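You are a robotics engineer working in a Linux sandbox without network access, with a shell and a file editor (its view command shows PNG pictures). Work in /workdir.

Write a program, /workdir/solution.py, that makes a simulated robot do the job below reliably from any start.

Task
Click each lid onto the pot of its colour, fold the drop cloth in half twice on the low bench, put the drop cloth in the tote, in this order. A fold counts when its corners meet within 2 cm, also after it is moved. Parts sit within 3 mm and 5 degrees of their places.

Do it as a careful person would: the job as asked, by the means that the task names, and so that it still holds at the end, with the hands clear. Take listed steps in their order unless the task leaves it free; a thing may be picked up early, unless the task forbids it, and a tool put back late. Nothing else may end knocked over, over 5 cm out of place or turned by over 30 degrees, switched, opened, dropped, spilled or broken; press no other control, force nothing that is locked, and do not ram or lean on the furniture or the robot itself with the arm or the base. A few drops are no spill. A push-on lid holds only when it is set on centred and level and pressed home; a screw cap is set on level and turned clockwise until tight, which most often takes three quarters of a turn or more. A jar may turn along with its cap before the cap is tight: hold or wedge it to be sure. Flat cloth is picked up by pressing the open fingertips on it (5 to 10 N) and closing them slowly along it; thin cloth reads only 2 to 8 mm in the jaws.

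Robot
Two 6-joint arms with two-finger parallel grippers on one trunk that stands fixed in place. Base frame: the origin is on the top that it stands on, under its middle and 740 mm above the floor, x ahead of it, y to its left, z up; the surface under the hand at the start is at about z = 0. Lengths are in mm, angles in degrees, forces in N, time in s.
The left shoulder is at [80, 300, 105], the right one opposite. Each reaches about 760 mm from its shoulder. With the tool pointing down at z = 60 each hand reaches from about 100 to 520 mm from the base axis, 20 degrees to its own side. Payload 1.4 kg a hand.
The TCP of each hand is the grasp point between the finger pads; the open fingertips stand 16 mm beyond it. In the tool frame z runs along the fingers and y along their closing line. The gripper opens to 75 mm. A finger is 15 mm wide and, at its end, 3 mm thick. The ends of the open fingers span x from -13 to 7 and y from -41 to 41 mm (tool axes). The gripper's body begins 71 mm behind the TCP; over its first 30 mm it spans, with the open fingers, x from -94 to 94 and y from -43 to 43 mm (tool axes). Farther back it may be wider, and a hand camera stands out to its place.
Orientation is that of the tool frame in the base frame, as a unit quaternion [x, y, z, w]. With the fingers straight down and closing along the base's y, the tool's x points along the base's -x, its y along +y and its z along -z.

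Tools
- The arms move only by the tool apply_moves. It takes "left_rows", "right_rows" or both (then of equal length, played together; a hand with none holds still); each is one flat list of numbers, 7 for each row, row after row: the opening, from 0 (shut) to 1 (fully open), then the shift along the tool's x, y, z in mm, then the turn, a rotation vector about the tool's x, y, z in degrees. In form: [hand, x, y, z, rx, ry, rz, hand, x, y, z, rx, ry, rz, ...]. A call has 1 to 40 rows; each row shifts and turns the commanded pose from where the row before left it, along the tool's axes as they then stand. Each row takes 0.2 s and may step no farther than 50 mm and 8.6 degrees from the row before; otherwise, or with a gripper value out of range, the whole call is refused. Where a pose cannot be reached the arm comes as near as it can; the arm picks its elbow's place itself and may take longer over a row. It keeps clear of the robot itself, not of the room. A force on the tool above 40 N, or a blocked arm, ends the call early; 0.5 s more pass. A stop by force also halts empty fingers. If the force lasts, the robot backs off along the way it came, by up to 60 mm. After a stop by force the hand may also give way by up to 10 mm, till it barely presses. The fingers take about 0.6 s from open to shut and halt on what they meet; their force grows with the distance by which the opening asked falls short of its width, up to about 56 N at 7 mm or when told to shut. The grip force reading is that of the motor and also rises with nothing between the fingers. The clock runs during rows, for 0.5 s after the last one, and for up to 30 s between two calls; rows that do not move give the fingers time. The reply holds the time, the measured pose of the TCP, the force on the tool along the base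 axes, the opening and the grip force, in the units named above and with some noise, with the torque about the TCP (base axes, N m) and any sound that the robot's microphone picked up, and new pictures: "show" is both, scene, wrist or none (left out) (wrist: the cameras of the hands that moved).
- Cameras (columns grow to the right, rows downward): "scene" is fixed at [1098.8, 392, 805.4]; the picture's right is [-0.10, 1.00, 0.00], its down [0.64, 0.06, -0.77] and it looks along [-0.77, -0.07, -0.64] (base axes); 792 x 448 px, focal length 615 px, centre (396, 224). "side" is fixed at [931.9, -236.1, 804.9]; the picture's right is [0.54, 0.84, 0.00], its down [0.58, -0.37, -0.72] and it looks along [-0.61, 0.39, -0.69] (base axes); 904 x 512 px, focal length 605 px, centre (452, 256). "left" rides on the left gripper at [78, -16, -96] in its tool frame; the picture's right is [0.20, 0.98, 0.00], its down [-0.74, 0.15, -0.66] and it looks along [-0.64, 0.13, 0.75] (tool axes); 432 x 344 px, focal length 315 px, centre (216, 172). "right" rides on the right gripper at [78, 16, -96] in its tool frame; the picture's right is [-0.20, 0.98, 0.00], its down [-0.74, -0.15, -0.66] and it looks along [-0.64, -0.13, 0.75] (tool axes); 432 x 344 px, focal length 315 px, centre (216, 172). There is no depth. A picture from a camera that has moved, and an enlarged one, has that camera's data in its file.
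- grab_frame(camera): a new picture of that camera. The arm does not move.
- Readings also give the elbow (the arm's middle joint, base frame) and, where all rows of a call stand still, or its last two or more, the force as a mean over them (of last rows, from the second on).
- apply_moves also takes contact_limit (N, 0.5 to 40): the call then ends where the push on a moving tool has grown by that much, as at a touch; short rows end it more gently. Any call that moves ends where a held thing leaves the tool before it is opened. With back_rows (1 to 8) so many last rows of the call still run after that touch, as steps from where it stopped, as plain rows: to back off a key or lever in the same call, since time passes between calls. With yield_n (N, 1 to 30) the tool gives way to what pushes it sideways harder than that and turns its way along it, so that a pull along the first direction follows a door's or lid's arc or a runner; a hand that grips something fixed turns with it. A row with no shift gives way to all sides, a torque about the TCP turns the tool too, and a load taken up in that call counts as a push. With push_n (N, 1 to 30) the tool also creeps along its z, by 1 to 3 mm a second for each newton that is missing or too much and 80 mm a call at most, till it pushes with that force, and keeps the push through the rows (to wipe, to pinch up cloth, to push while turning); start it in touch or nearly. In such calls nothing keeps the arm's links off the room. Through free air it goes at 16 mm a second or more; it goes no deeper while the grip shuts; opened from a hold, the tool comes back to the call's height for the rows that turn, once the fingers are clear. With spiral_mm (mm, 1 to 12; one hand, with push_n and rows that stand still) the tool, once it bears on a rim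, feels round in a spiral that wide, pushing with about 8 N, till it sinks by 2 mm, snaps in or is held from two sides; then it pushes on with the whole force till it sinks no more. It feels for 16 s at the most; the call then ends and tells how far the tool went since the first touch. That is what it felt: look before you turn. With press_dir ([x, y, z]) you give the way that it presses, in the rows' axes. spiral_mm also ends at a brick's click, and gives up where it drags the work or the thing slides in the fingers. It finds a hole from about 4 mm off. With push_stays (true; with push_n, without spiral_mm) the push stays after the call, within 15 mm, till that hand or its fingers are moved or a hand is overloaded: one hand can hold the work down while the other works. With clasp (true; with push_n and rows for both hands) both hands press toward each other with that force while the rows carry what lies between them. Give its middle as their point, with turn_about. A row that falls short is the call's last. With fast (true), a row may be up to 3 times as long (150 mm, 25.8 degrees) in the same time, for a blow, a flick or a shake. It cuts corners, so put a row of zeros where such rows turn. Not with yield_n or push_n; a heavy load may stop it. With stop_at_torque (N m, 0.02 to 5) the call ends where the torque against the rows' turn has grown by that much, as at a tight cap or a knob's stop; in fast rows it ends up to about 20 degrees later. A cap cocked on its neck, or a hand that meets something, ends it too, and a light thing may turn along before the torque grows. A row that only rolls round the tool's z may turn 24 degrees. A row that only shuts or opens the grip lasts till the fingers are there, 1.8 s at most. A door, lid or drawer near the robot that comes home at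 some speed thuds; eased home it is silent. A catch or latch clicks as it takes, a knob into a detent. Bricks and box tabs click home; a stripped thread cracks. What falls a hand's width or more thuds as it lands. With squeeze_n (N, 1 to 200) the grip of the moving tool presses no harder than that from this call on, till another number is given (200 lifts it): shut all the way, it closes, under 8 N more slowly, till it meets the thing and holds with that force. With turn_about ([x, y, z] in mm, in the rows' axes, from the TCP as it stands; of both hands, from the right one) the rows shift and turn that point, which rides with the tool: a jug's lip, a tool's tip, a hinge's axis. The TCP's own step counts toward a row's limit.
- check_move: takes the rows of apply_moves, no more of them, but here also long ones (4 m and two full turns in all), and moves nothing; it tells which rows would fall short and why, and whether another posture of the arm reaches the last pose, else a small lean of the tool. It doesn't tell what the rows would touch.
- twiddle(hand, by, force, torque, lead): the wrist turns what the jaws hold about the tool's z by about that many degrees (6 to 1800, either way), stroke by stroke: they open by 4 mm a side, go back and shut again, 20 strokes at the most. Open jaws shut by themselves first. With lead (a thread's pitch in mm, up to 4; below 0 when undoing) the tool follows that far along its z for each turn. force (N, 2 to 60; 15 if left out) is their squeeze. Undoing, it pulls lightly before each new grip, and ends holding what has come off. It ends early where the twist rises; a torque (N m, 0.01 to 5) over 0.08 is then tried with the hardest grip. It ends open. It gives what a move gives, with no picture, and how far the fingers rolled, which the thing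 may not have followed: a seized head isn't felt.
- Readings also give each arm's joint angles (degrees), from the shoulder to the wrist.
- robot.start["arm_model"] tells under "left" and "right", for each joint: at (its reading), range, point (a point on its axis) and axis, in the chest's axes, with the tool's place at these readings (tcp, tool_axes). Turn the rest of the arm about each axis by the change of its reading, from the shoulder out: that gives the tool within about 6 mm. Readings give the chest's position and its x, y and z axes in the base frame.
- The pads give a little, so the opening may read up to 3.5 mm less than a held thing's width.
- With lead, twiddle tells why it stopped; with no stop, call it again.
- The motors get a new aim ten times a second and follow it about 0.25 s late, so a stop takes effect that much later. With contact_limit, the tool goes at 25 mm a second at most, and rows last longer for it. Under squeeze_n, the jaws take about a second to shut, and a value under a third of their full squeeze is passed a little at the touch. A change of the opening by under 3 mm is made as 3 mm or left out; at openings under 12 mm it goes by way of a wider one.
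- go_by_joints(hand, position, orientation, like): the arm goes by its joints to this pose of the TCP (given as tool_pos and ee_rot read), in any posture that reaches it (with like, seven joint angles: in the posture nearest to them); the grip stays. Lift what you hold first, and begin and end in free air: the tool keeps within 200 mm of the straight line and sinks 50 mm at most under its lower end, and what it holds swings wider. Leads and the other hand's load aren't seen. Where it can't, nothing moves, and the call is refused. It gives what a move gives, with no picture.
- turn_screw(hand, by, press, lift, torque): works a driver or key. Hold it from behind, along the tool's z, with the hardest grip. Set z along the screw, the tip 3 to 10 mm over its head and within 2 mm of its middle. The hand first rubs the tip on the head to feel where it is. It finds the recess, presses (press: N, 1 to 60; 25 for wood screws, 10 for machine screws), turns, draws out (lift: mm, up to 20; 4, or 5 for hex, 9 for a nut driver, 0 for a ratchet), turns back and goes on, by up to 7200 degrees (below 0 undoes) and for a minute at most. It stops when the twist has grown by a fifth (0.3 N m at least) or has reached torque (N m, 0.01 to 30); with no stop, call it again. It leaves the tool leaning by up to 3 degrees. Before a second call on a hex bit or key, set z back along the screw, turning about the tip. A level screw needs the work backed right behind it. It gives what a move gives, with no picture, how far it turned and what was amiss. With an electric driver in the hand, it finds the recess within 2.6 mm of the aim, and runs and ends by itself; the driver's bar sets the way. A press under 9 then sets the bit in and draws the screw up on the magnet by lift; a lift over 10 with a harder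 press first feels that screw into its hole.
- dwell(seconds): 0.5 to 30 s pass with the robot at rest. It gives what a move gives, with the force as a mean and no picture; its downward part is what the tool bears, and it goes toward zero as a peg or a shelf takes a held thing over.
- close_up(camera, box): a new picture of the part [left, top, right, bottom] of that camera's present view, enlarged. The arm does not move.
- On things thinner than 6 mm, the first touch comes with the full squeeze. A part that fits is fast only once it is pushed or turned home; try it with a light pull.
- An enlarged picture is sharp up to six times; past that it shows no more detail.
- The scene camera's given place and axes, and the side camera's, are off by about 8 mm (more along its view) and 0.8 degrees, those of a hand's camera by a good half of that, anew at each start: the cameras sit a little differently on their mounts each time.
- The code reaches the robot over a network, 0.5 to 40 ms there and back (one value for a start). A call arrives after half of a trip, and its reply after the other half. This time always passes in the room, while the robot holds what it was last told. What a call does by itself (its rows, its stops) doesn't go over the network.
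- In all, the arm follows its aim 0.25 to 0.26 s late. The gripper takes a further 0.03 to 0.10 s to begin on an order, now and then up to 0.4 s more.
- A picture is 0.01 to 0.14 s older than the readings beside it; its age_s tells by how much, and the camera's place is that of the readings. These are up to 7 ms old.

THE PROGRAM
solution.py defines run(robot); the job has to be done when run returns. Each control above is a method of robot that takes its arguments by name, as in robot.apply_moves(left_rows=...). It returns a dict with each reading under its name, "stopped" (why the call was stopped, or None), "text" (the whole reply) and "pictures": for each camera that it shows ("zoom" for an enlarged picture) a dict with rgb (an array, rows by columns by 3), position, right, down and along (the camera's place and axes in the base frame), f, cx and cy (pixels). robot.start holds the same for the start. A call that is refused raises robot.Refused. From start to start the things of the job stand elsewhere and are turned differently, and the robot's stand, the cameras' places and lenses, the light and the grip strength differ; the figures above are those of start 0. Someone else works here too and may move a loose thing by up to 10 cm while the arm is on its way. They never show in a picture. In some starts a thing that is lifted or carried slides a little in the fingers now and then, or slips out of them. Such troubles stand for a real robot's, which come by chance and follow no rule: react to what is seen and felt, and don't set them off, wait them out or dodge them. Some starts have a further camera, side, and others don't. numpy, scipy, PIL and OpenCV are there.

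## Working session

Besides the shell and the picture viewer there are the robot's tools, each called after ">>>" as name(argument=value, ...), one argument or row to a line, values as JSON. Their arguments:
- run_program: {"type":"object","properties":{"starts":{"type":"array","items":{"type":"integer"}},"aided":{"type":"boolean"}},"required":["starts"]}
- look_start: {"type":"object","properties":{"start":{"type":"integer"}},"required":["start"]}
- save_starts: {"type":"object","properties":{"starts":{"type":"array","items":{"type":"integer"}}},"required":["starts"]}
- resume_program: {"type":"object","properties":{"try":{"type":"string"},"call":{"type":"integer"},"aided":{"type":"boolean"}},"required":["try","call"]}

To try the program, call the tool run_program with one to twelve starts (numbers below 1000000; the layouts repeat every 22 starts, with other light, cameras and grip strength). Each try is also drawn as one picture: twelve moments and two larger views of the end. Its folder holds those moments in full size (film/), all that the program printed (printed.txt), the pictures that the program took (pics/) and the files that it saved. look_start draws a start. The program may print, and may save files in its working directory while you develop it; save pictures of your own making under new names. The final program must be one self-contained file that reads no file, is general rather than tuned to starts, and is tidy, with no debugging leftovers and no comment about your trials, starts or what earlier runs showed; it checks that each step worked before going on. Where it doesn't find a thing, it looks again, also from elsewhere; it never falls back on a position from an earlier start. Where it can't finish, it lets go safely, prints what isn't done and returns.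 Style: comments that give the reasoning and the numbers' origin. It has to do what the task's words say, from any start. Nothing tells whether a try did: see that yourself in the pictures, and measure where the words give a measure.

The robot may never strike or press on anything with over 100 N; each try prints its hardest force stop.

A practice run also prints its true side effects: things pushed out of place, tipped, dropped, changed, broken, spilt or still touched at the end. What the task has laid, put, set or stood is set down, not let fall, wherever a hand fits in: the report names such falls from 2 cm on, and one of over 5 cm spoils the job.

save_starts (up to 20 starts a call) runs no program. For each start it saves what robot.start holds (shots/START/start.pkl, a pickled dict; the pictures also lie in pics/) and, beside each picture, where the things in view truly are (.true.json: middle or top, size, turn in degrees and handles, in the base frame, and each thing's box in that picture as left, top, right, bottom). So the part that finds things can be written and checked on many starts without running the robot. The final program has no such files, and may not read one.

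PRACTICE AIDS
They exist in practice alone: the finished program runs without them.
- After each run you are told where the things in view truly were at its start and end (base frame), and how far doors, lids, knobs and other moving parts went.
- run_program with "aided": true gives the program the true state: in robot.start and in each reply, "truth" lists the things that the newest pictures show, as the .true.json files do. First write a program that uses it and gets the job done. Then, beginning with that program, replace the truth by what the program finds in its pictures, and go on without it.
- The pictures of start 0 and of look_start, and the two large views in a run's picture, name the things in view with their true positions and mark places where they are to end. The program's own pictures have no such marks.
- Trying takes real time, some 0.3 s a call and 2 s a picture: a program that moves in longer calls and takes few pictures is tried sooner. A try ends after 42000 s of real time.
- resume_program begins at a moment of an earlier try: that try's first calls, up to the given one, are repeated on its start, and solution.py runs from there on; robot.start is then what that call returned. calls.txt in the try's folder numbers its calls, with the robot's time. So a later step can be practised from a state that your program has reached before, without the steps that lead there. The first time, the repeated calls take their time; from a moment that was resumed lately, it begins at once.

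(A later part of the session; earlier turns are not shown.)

```bash
cd /workdir; ls; wc -l src/*; cat src/a_core.py src/b_motion.py
```

```text
bak
build.py
cl.sh
dev
exp
full.sh
mk.sh
pics
runs
shots
solution.py
src
start0
sub.py
truth.py
view
   315 src/a_core.py
   271 src/b_motion.py
   382 src/c_sight.py
   389 src/d_survey.py
   248 src/e_lids.py
   224 src/f_hands.py
   209 src/g_chart.py
   527 src/h_spread.py
   429 src/i_fold.py
   115 src/j_stow.py
    34 src/z_run.py
  3143 total
import itertools
from contextlib import suppress
from functools import cached_property

import cv2
import numpy as np
from scipy.ndimage import binary_fill_holes, map_coordinates, maximum_filter1d
from scipy.spatial.transform import Rotation

# ----------------------------------------------------------------------------
# Geometry (mm and radians; base frame, the bench top is z = 0)
# ----------------------------------------------------------------------------

DEG = np.pi / 180
UP = np.array([0.0, 0.0, 1.0])
DOWN = np.diag([-1.0, 1.0, -1.0])  # tool axes: fingers down, closing along y


class Trouble(Exception):
    """A step has not worked; the text says why."""


SETBACKS = (Trouble, ValueError, IndexError)  # numpy's two tell that a search has come up empty


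def unit(v):
    v = np.asarray(v, float)
    return v / np.maximum(np.linalg.norm(v, axis=-1, keepdims=True), 1e-9)


def norm(v):
    return np.linalg.norm(v, axis=-1)


def turn(axis, angle):
    """Rotation matrices about coordinate axis 0, 1 or 2."""
    angle = np.asarray(angle, float)
    i, j = (axis + 1) % 3, (axis + 2) % 3
    m = np.zeros(angle.shape + (3, 3))
    m[..., axis, axis] = 1
    m[..., i, i] = m[..., j, j] = np.cos(angle)
    m[..., j, i] = np.sin(angle)
    m[..., i, j] = -np.sin(angle)
    return m


def from_rotvec(v):
    return Rotation.from_rotvec(v).as_matrix()


def to_rotvec(m):
    return Rotation.from_matrix(m).as_rotvec()


def heading(v):
    v = np.asarray(v, float)
    return np.arctan2(v[..., 1], v[..., 0])


def along(angle):
    """Level unit vectors with these headings."""
    angle = np.asarray(angle, float)
    return np.stack([np.cos(angle), np.sin(angle), 0 * angle], -1)


def wrap(angle):
    return (angle + np.pi) % (2 * np.pi) - np.pi


def at_height(p, z):
    p = np.asarray(p, float)
    return np.stack([p[..., 0], p[..., 1], z + 0 * p[..., 0]], -1)


def tool_axes(yaw, lean=0.0, swing=0.0):
    """The hand turned by yaw about the vertical, its tips leant ahead about the
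    closing line and swung sideways."""
    return turn(2, yaw) @ turn(1, -np.asarray(lean, float)) @ turn(0, swing) @ DOWN


def grid(*axes):
    return [a.ravel() for a in np.meshgrid(*axes, indexing="ij")]


def box_corners(centre, half):
    signs = np.array(list(itertools.product((-1, 1), repeat=3)))
    return np.asarray(centre, float) + signs * half


class Unknown:
    """Numbers for the pictures to settle: what is expected, and how far off they may be."""

    def __init__(self, give, expected=0.0):
        self.give = np.array(give, float)
        self.expected = np.zeros(len(give)) + expected
        self.value = self.expected.copy()


class View:
    """A picture with its pinhole camera; axes has the rows right, down, along."""

    def __init__(self, picture):
        self.rgb = picture["rgb"]
        self.size = np.array(self.rgb.shape[1::-1])
        self.f = picture["f"]
        self.centre = np.array([picture["cx"], picture["cy"]]) - 0.5
        u, _, v = np.linalg.svd([picture["right"], picture["down"], picture["along"]])
        self.told = np.array(picture["position"], float), u @ v
        self.place, self.axes = self.told

    def pixel(self, points):
        q = (np.asarray(points, float) - self.place) @ self.axes.T
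        return self.centre + self.f * q[..., :2] / np.maximum(q[..., 2:], 1.0)

    def ray(self, pixels):
        xy = (np.asarray(pixels, float) - self.centre) / self.f
        return unit(np.concatenate([xy, np.ones_like(xy[..., :1])], -1) @ self.axes)

    def on_level(self, pixels, z):
        d = self.ray(pixels)
        return self.place + d * ((z - self.place[2]) / np.minimum(d[..., 2], -1e-3))[..., None]

    def shows(self, points, border=2):
        u = self.pixel(points)
        return np.all((u > border) & (u < self.size - 1 - border), -1)

    def sample(self, image, points):
        """The image's values at these places in the room, 0 outside the picture."""
        u = self.pixel(points)
        return map_coordinates(image, [u[..., 1], u[..., 0]], order=1)

    def mm_per_pixel(self, point):
        return norm(point - self.place) / self.f


# ----------------------------------------------------------------------------
# One arm: kinematics, the error of its readings, its bulk
# ----------------------------------------------------------------------------

# Link sizes from robot.start["arm_model"]. The six angles are base yaw, shoulder,
# elbow, wrist pitch, wrist swing and roll, all 0 with the upper arm upright and
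# the fingers down.
SHOULDER_OUT, UPPER_ARM, FOREARM, WRIST_DROP = 20.0, 264.0, np.array([245.0, 0, 60]), 74.0
WRIST_TO_TCP = np.array([44.0, 0, 166.3])
TIP = np.array([3.0, 0, 16])  # middle of the fingers' ends, tool axes
JAW = 75.0
# Joint springs in N mm per radian, from motor torque over lag when pressing.
STIFFNESS = np.array([80.0, 80, 80, 10, 10, 10]) * 1000
BACKLASH = 0.25 * DEG  # of the base joint, behind its encoder
USUAL_POSTURE = np.array([0, 22, -10, -12, 0, 0]) * DEG


class Arm:
    def __init__(self, name, reply):
        self.name = name
        self.side = 1 if name == "left" else -1
        yaw = sorted([148 * self.side, -173 * self.side])
        # The elbow is kept 19 degrees short of straight, where the arm is singular.
        self.low = np.array([yaw[0], -88, -57, -178, -88, -118]) * DEG
        self.high = np.array([yaw[1], 118, 85, -2, 88, 118]) * DEG
        # Found by the survey: joint offsets (6), their slopes over the angle (6), the shift (3)
        # and turn (3) of the camera on its mount, and the TCP's error in the usual posture (3).
        # That error is small however large the offsets are, so they shift the base against it.
        self.errors = Unknown(np.repeat([3 * DEG, 0.7 * DEG, 5, 0.5 * DEG, 5], [6, 6, 3, 3, 3]))
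        self.lever = np.zeros((3, 6))
        self.lever = self.jacobian(USUAL_POSTURE, self.forward(USUAL_POSTURE)[0])
        self.blur = 6.0  # how far the fingers may be from where its camera expects them
        self.local = np.zeros(6)  # what the latest close look adds to the error model
        self.slack = 0.0
        self.read(reply)
        self.aim = self.reading.copy()  # what the motors are told
        self.lead = np.zeros(6)  # the part of the aim that only overcomes friction
        self.grip = min(self.opening / JAW, 1.0)
        self.wish = DOWN  # the tool's axes while it carries cloth, as far as the joints allow
        self.hold = None  # how it holds the cloth
        self.dropped = self.base  # where it last let go of the cloth

    @property
    def drift(self):
        return self.errors.value[18:] - self.lever @ self.errors.value[:6]

    @property
    def base(self):
        return self.drift + [60, 300 * self.side, 105]

    def read(self, reply):
        place = reply[self.name + "_tool_pos"] + self.drift
        axes = Rotation.from_quat(reply[self.name + "_ee_rot"]).as_matrix()
        self.reading = self.inverse(place, axes, clip=True)
        self.opening = reply[self.name + "_opening"]
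        self.squeeze = reply[self.name + "_gripper_force"]

    def chain(self, q):
        """Points on the six joints and the TCP, the joints' axes, and the tool's axes."""
        q = np.asarray(q, float)
        r1 = turn(2, q[..., 0])
        r2 = r1 @ turn(1, q[..., 1])
        r3 = r2 @ turn(1, q[..., 2])
        r4 = r3 @ turn(1, q[..., 3])
        r5 = r4 @ turn(0, q[..., 4])
        tool = r5 @ turn(2, q[..., 5]) @ DOWN
        base = self.base
        shoulder = base + SHOULDER_OUT * r1[..., 0]
        elbow = shoulder + UPPER_ARM * r2[..., 2]
        pitch = elbow + r3 @ FOREARM
        wrist = pitch - WRIST_DROP * r4[..., 2]
        points = [base + 0 * wrist, shoulder, elbow, pitch, wrist, wrist,
                  wrist + tool @ WRIST_TO_TCP]
        axes = [r1[..., 2], r1[..., 1], r1[..., 1], r1[..., 1], r4[..., 0], r5[..., 2]]
        return np.stack(points, -2), np.stack(axes, -2), tool

    def forward(self, q):
        points, _, tool = self.chain(q)
        return points[..., 6, :], tool

    def inverse(self, place, tool, clip=False):
        """Joint angles, elbow up, for TCP poses; NaN where the arm is too short."""
        wrist = place - tool @ WRIST_TO_TCP - self.base
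        yaw = heading(wrist)
        m = turn(2, -yaw) @ tool @ DOWN
        pitch = np.arctan2(m[..., 0, 2], m[..., 2, 2])
        out = norm(wrist[..., :2]) - SHOULDER_OUT + WRIST_DROP * np.sin(pitch)
        up = wrist[..., 2] + WRIST_DROP * np.cos(pitch)
        fore = norm(FOREARM)
        cos = (out ** 2 + up ** 2 - UPPER_ARM ** 2 - fore ** 2) / (2 * UPPER_ARM * fore)
        bend = np.arccos(np.clip(cos, -1, 1))
        if not clip:
            bend = np.where(np.abs(cos) > 1, np.nan, bend)
        shoulder = np.arctan2(out, up) - np.arctan2(fore * np.sin(bend),
                                                    UPPER_ARM + fore * np.cos(bend))
        elbow = bend - np.arctan2(FOREARM[0], FOREARM[2])
        return np.stack([yaw, shoulder, elbow, pitch - shoulder - elbow,
                         np.arcsin(np.clip(-m[..., 1, 2], -1, 1)),
                         np.arctan2(m[..., 1, 0], m[..., 1, 1])], -1)

    def for_tip(self, tip, tool):
        return self.inverse(tip - tool @ TIP, tool)

    def true_angles(self, reading):
        offset, slope = self.errors.value[:12].reshape(2, 6)
        return reading + offset + slope * (reading - USUAL_POSTURE)

    def read_angles(self, q):
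        offset, slope = self.errors.value[:12].reshape(2, 6)
        return (q - self.local - offset + slope * USUAL_POSTURE) / (1 + slope)

    @property
    def q(self):
        """Where the links truly are."""
        return self.true_angles(self.reading) + self.local - [self.slack, 0, 0, 0, 0, 0]

    @property
    def pose(self):
        return self.forward(self.q)

    @property
    def tip(self):
        place, tool = self.pose
        return place + tool @ TIP

    def ends(self, margin):
        """The lowest and the highest true angles that leave the joints this margin."""
        return self.true_angles(self.low + margin), self.true_angles(self.high - margin)

    def room_in_joints(self, q):
        """The least angle to a joint's end; negative where q is out of reach."""
        reading = self.read_angles(q)
        room = np.minimum(reading - self.low, self.high - reading).min(-1)
        return np.where(np.isnan(room), -1.0, room)

    def friction(self, q):
        """How far each joint trails a slow aim. Measured by moving to and fro: the
        shoulder's share grows with the arm's reach, as its load does."""
        reach = norm((self.chain(q)[0][..., 3, :] - self.base)[..., :2])
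        trail = np.zeros(np.shape(q)) + [0.2, 0, 0.8, 0.8, 0.9, 0.8]
        trail[..., 1] = np.clip(reach / 500 + 0.3, 0.5, 1.4)
        return trail * DEG

    def jacobian(self, q, point):
        points, axes, _ = self.chain(q)
        return np.cross(axes, point - points[:6]).T

    def hand_bulk(self, opening):
        """Spheres (x, y, z, radius; tool axes) that fill fingers, body and camera."""
        spheres = [(78, -16 * self.side, -100, 17), (40, -8 * self.side, -110, 10),
                   (-44, 0, -105, 34), (-44, 0, -150, 34)]
        for sign in (-1, 1):
            # A finger is a wedge: (z, its two edges in x, its thickness).
            for z, back, front, thick in ((14.5, 0, 5, 3), (6, -6, 5, 5), (-4, -13, 4, 7),
                                          (-18, -23, 2, 11), (-35, -36, -2, 18),
                                          (-55, -62, -8, 26)):
                for x in (back, front):
                    spheres.append((x, sign * (opening + thick) / 2, z, thick / 2))
            spheres += [(x, sign * y, -80, 13) for x in (-80, -45, -10)
                        for y in (20, max(40, opening / 2 + 22))]
        return np.array(spheres, float)

    def bulk(self, q, opening=None):
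        """Centres and radii of spheres that fill the arm; the links' come first."""
        points, axes, tool = self.chain(q)
        shoulder, elbow, pitch, wrist = (points[..., i, :] for i in (1, 2, 3, 4))
        links = [shoulder + (elbow - shoulder) * t for t in (0, 0.25, 0.5, 0.75, 1)]
        links += [elbow + (pitch - elbow) * t for t in (0.25, 0.5, 0.75, 1)]
        links += [wrist, wrist + 50 * axes[..., 4, :]]
        hand = self.hand_bulk(self.grip * JAW if opening is None else opening)
        placed = points[..., 6:, :] + hand[:, :3] @ np.swapaxes(tool, -1, -2)
        radii = np.r_[50, 40, 40, 42, 52, 45, 42, 42, 48, 36, 36, hand[:, 3]]
        return np.concatenate([np.stack(links, -2), placed], -2), radii


LINK_SPHERES = 11
# The spheres of Arm.bulk in convex groups: links, the hand's body, then the two fingers.
ARM_PARTS = [np.r_[0:5], np.r_[4:9], np.r_[8:11], np.r_[9:11, 13:15, 27:33, 45:51],
             np.r_[11:13], np.r_[15:27], np.r_[33:45]]



# ----------------------------------------------------------------------------
# Moving the arms
# ----------------------------------------------------------------------------

ROW_SHIFT, ROW_TURN = 49.0, 8.4 * DEG  # just under what apply_moves allows


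def joint_line(q0, q1):
    steps = int(np.abs(q1 - q0).max() / (1.5 * DEG)) + 2
    return np.linspace(q0, q1, steps)


def pose_line(pose0, pose1, steps=None):
    """Places and tool axes on the straight way between two poses."""
    (p0, r0), (p1, r1) = pose0, pose1
    rotvec = to_rotvec(r0.T @ r1)
    steps = steps or int(max(norm(p1 - p0) / 5, norm(rotvec) / (1.5 * DEG))) + 2
    t = np.linspace(0, 1, steps)[:, None]
    return p0 + (p1 - p0) * t, r0 @ from_rotvec(rotvec * t)


def box_distance(points, centre, yaw, half):
    local = np.abs((points - centre) @ turn(2, yaw)) - half
    return norm(np.maximum(local, 0)) + np.minimum(local.max(-1), 0)


def post_distance(points, centre, radius, top):
    """Distance to an upright cylinder that stands on the bench."""
    out = norm(points[..., :2] - centre[:2]) - radius
    up = points[..., 2] - top
    return np.hypot(np.maximum(out, 0), np.maximum(up, 0)) + np.minimum(np.maximum(out, up), 0)


class Mover:
    """Plays paths of true joint angles, and knows what the arms may run into."""

    def __init__(self, robot):
        self.robot = robot
        self.reply = robot.start
        self.left, self.right = Arm("left", robot.start), Arm("right", robot.start)
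        self.arms = (self.left, self.right)
        self.things = []  # each has a method distance(points)
        self.sounds = ""
        self.stop = None  # why the last move was cut short

    def other(self, arm):
        return self.right if arm is self.left else self.left

    # -- clearance ------------------------------------------------------------

    def clearance(self, arm, q, opening=None, ignore=(), touch=0.0):
        """The arm's least gap to the things, the bench and the robot's fixed parts. The
        fingertips' gap to the bench counts as wider by touch."""
        q = np.nan_to_num(q)
        centres, radii = arm.bulk(q, opening)
        gap = centres[..., 2] + touch * (radii < 6)
        for thing in self.things:
            if thing not in ignore:
                gap = np.minimum(gap, thing.distance(centres))
        # The trunk is a post on a foot. A higher bench with bottles stands behind it. The
        # radii include the 25 mm or so by which check_move keeps off the robot's own parts.
        origin = np.zeros(3)
        gap = np.minimum(gap, post_distance(centres, origin, 85, 115))
        gap = np.minimum(gap, post_distance(centres, origin, 50, 1500))
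        gap = np.minimum(gap, centres[..., 0] + 140)
        gap = np.minimum(gap, post_distance(centres, self.other(arm).base, 75, 170))
        own = post_distance(centres[..., LINK_SPHERES:, :], arm.base, 78, 170)
        upper = norm(centres[..., LINK_SPHERES:, None, :] - centres[..., None, 1:4, :])
        own = np.minimum(own, upper.min(-1) - 62)
        # The two spheres at the shoulder never leave the arm's own foot.
        return np.minimum((gap - radii)[..., 2:].min(-1), (own - radii[LINK_SPHERES:]).min(-1))

    def gap_between(self, arm, q, q_other=None):
        """The least gap between this arm at q and the other one."""
        other = self.other(arm)
        a, ra = arm.bulk(np.nan_to_num(q))
        b, rb = other.bulk(other.q if q_other is None else np.nan_to_num(q_other))
        keep = (ra > 8) | (ra < 2)  # the fingers' middles add nothing here
        d = norm(a[..., keep, None, :] - b[..., None, keep, :]) - ra[keep, None] - rb[keep]
        return d.min((-1, -2)) - 30  # the robot refuses to bring its arms nearer

    def is_free(self, arm, q, gap=15.0, **options):
        q = np.asarray(q)
        free = np.atleast_1d(arm.room_in_joints(q) > 2.5 * DEG)
        q = np.atleast_2d(q)
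        if free.any():
            free[free] = self.clearance(arm, q[free], **options) > gap
        if free.any():
            free[free] = self.gap_between(arm, q[free]) > 15
        return free

    # -- playing rows ---------------------------------------------------------

    def send(self, aims, grips=None, **options):
        """Takes each arm's aims, one a row. False if the robot stopped on the way."""
        count = len(next(iter(aims.values())))
        poses = {arm: arm.forward(np.vstack([arm.aim, aims[arm]])) for arm in aims}
        rows = {arm: [] for arm in aims}
        stride = 3 if options.get("fast") else 1
        for k in range(count):
            steps = {arm: (p[k + 1] - p[k], to_rotvec(r[k].T @ r[k + 1]))
                     for arm, (p, r) in poses.items()}
            parts = int(max(max(norm(shift) / ROW_SHIFT, norm(rotvec) / ROW_TURN)
                            for shift, rotvec in steps.values()) / stride) + 1
            for arm, (shift, rotvec) in steps.items():
                if grips and arm in grips:
                    arm.grip = float(np.clip(grips[arm][k], 0, 1))
                for i in range(parts):
                    axes = poses[arm][1][k] @ from_rotvec(rotvec * i / parts)
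                    rows[arm].append([arm.grip, *(shift @ axes / parts), *(rotvec / parts / DEG)])
        for first in range(0, len(next(iter(rows.values()))), 40):
            try:
                self.take(self.robot.apply_moves(**options, **{
                    arm.name + "_rows": np.round(rows[arm][first:first + 40], 4).ravel().tolist()
                    for arm in rows}))
                short = "out of reach" in self.reply["text"]
                self.stop = self.reply["stopped"] or ("out of reach" if short else None)
            except self.robot.Refused as refusal:
                self.stop = str(refusal)
                note('refused', refusal)
            if self.stop:
                for arm in aims:
                    self.reset_aim(arm)
                return False
        for arm in aims:
            arm.aim = np.array(aims[arm][-1])
        return True

    def reset_aim(self, arm):
        """After a stop the robot's own aim is unknown. Going to where the hand is sets it."""
        try:
            self.take(self.robot.go_by_joints(
                hand=arm.name, position=self.reply[arm.name + "_tool_pos"],
                orientation=self.reply[arm.name + "_ee_rot"]))
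        except self.robot.Refused:
            pass
        arm.aim, arm.lead = arm.reading.copy(), np.zeros(6)

    def take(self, reply):
        self.reply = reply
        self.sounds += " ".join(line for line in reply["text"].split("\n") if "heard" in line)
        for arm in self.arms:
            arm.read(reply)

    def follow(self, paths, speed=180.0, rest=0, ease=(2, 3)):
        """Plays paths of true joint angles (of equal length) together, at this speed of
        the TCP in mm/s, easing in and out over so many rows. Each joint's aim leads by its
        friction."""
        cost = 0
        for arm, path in paths.items():
            if arm.room_in_joints(path).min() < min(arm.room_in_joints(arm.q), 0) - 0.5 * DEG:
                raise Trouble(f"the {arm.name} arm cannot reach")
            place, tool = arm.forward(path)
            angle = norm(to_rotvec(np.swapaxes(tool[:-1], 1, 2) @ tool[1:]))
            angle = np.maximum(angle, np.abs(np.diff(path, axis=0)).max(1) / 1.5)
            cost = np.maximum(cost, np.maximum(norm(np.diff(place, axis=0)) / (0.2 * speed),
                                               angle / (DEG * np.clip(speed / 25, 3, 7.5))))
        cost = np.r_[0, np.cumsum(cost + 1e-9)]
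        rows = np.arange(1, int(cost[-1] + sum(ease) / 2) + 1)
        pace = np.minimum(1, np.minimum(rows / ease[0], rows[::-1] / ease[1]))
        marks = np.cumsum(pace) / pace.sum() * cost[-1]
        aims = {}
        for arm, path in paths.items():
            wanted = arm.read_angles(np.stack([np.interp(marks, cost, j) for j in path.T], 1))
            trail = arm.friction(wanted)
            trail[:, 0] += BACKLASH
            now = arm.reading - [arm.slack, 0, 0, 0, 0, 0]
            # What friction does not explain of the present lag is sag; it holds nearby.
            sag = np.clip(arm.aim - arm.reading - arm.lead, -1.5 * DEG, 1.5 * DEG)
            leads = []
            for step, most in zip(np.diff(np.vstack([now, wanted]), axis=0), trail):
                # The lead builds up over the first half degree of a joint's travel.
                arm.lead = np.clip(arm.lead + 4 * step, -most, most)
                arm.slack = np.clip(arm.slack + 4 * step[0], -BACKLASH, BACKLASH)
                leads.append(arm.lead)
            fade = np.exp(-norm(wanted - now) / (40 * DEG))[:, None]
            aims[arm] = np.clip(wanted + leads + sag * fade, arm.low, arm.high)
            aims[arm] = np.vstack([aims[arm]] + [aims[arm][-1]] * rest)
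        return self.send(aims)

    def wait(self, arm, rows=2):
        return self.send({arm: [arm.aim] * rows})

    def set_jaws(self, openings, rows=1):
        """Brings the jaws of these arms to these widths in so many rows."""
        grips = {arm: np.linspace(arm.grip, width / JAW, rows + 1)[1:]
                 for arm, width in openings.items()}
        return self.send({arm: [arm.aim] * rows for arm in openings}, grips)

    def straight(self, arm, place, tool=None, speed=120.0, rest=0):
        pose = arm.pose
        line = pose_line(pose, (place, pose[1] if tool is None else tool))
        return self.follow({arm: arm.inverse(*line)}, speed, rest)

    def nudge(self, arm, shift):
        """A small, exact shift of the fingertips by the three big joints. A joint that turns
        back must first wind its spring through the friction; that is done in parts, so that
        it does not overshoot."""
        step = np.linalg.solve(arm.jacobian(arm.q, arm.tip)[:, :3], shift)
        step[np.abs(step) < 0.04 * DEG] = 0
        way, most = np.sign(step), arm.friction(arm.q)[:3] + [BACKLASH, 0, 0]
        wound = way * arm.lead[:3] / most
        lead = np.where(way == 0, arm.lead[:3], way * most * np.clip(wound + 0.25, 0.25, 1))
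        start, before = arm.aim, arm.reading
        aim = start + np.r_[0.9 * step + lead - arm.lead[:3], 0, 0, 0]
        played = self.send({arm: [start + (aim - start) * t for t in (0.5, 0.85, 1, 1)]})
        moved = (arm.reading - before)[:3]
        slack = np.clip(arm.slack + moved[0], -BACKLASH, BACKLASH)
        moved[0] -= slack - arm.slack
        arm.slack = slack
        arm.lead[:3] = np.where(way * moved > 0.05 * DEG, way * most,
                                np.clip(lead + 0.9 * step, -most, most))
        return played

    def settle(self, arm, tip, tolerance=1.5, tries=4):
        for _ in range(tries):
            error = tip - arm.tip
            pushing = norm(self.reply[arm.name + "_force"]) > 12
            if norm(error) < tolerance or pushing or not self.nudge(arm, error):
                break

    def bear(self, arm, force, rest_aim, rows=3):
        """Winds the joints' springs so that the fingertips push with just this force. A
        plain shift of the soft arm into the work would also drag it sideways."""
        aim = rest_aim + arm.jacobian(arm.q, arm.tip).T @ force / STIFFNESS
        return self.send({arm: np.linspace(arm.aim, aim, rows + 1)[1:]})

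    # -- free travel ----------------------------------------------------------

    def route(self, arm, goal):
        """A clear path to the goal: the straight one in the joints, or over postures
        with the hand raised and drawn in."""
        start = arm.q

        def wide_enough(gaps, way):
            """25 mm, or near an end of the way as much as is there."""
            ends = np.minimum(gaps[0] + 0.1 * way, max(gaps[-1], 4) + 0.1 * (way[-1] - way))
            return np.all(gaps > np.minimum(25, ends - 4))

        def raised(q, shoulder, elbow):
            pitch = min(-8 * DEG, q[1:4].sum() - (shoulder + elbow) * DEG)
            return np.r_[q[0], shoulder * DEG, elbow * DEG, pitch, 0.5 * q[4], q[5]]

        def lifted(q, by):
            return q - np.array([0, by, by, -by / 2, 0, 0]) * DEG

        options = [[]]
        for by in (6, 12, 20):
            options += [[lifted((start + goal) / 2, by)], [lifted(start, by), lifted(goal, by)]]
        for posture in ((0, -15), (-20, 0), (-35, 15)):
            high = [raised(start, *posture), raised(goal, *posture)]
            options += [high, [lifted(start, 8), *high, lifted(goal, 8)]]
        for vias in options:
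            stops = [start, *(np.clip(via, *arm.ends(6 * DEG)) for via in vias), goal]
            path = np.vstack([joint_line(a, b) for a, b in zip(stops, stops[1:])])
            way = np.r_[0, np.cumsum(norm(np.diff(arm.forward(path)[0], axis=0)))]
            if (wide_enough(self.clearance(arm, path), way)
                    and wide_enough(self.gap_between(arm, path), way)):
                return path
        return None

    def travel(self, arm, goal, speed=240.0, rest=0):
        for _ in range(2):
            path = self.route(arm, goal)
            if path is None:
                raise Trouble(f"no clear way for the {arm.name} arm")
            if self.follow({arm: path}, speed, rest):
                return
        raise Trouble(f"the {arm.name} arm was stopped: {self.stop}")
```

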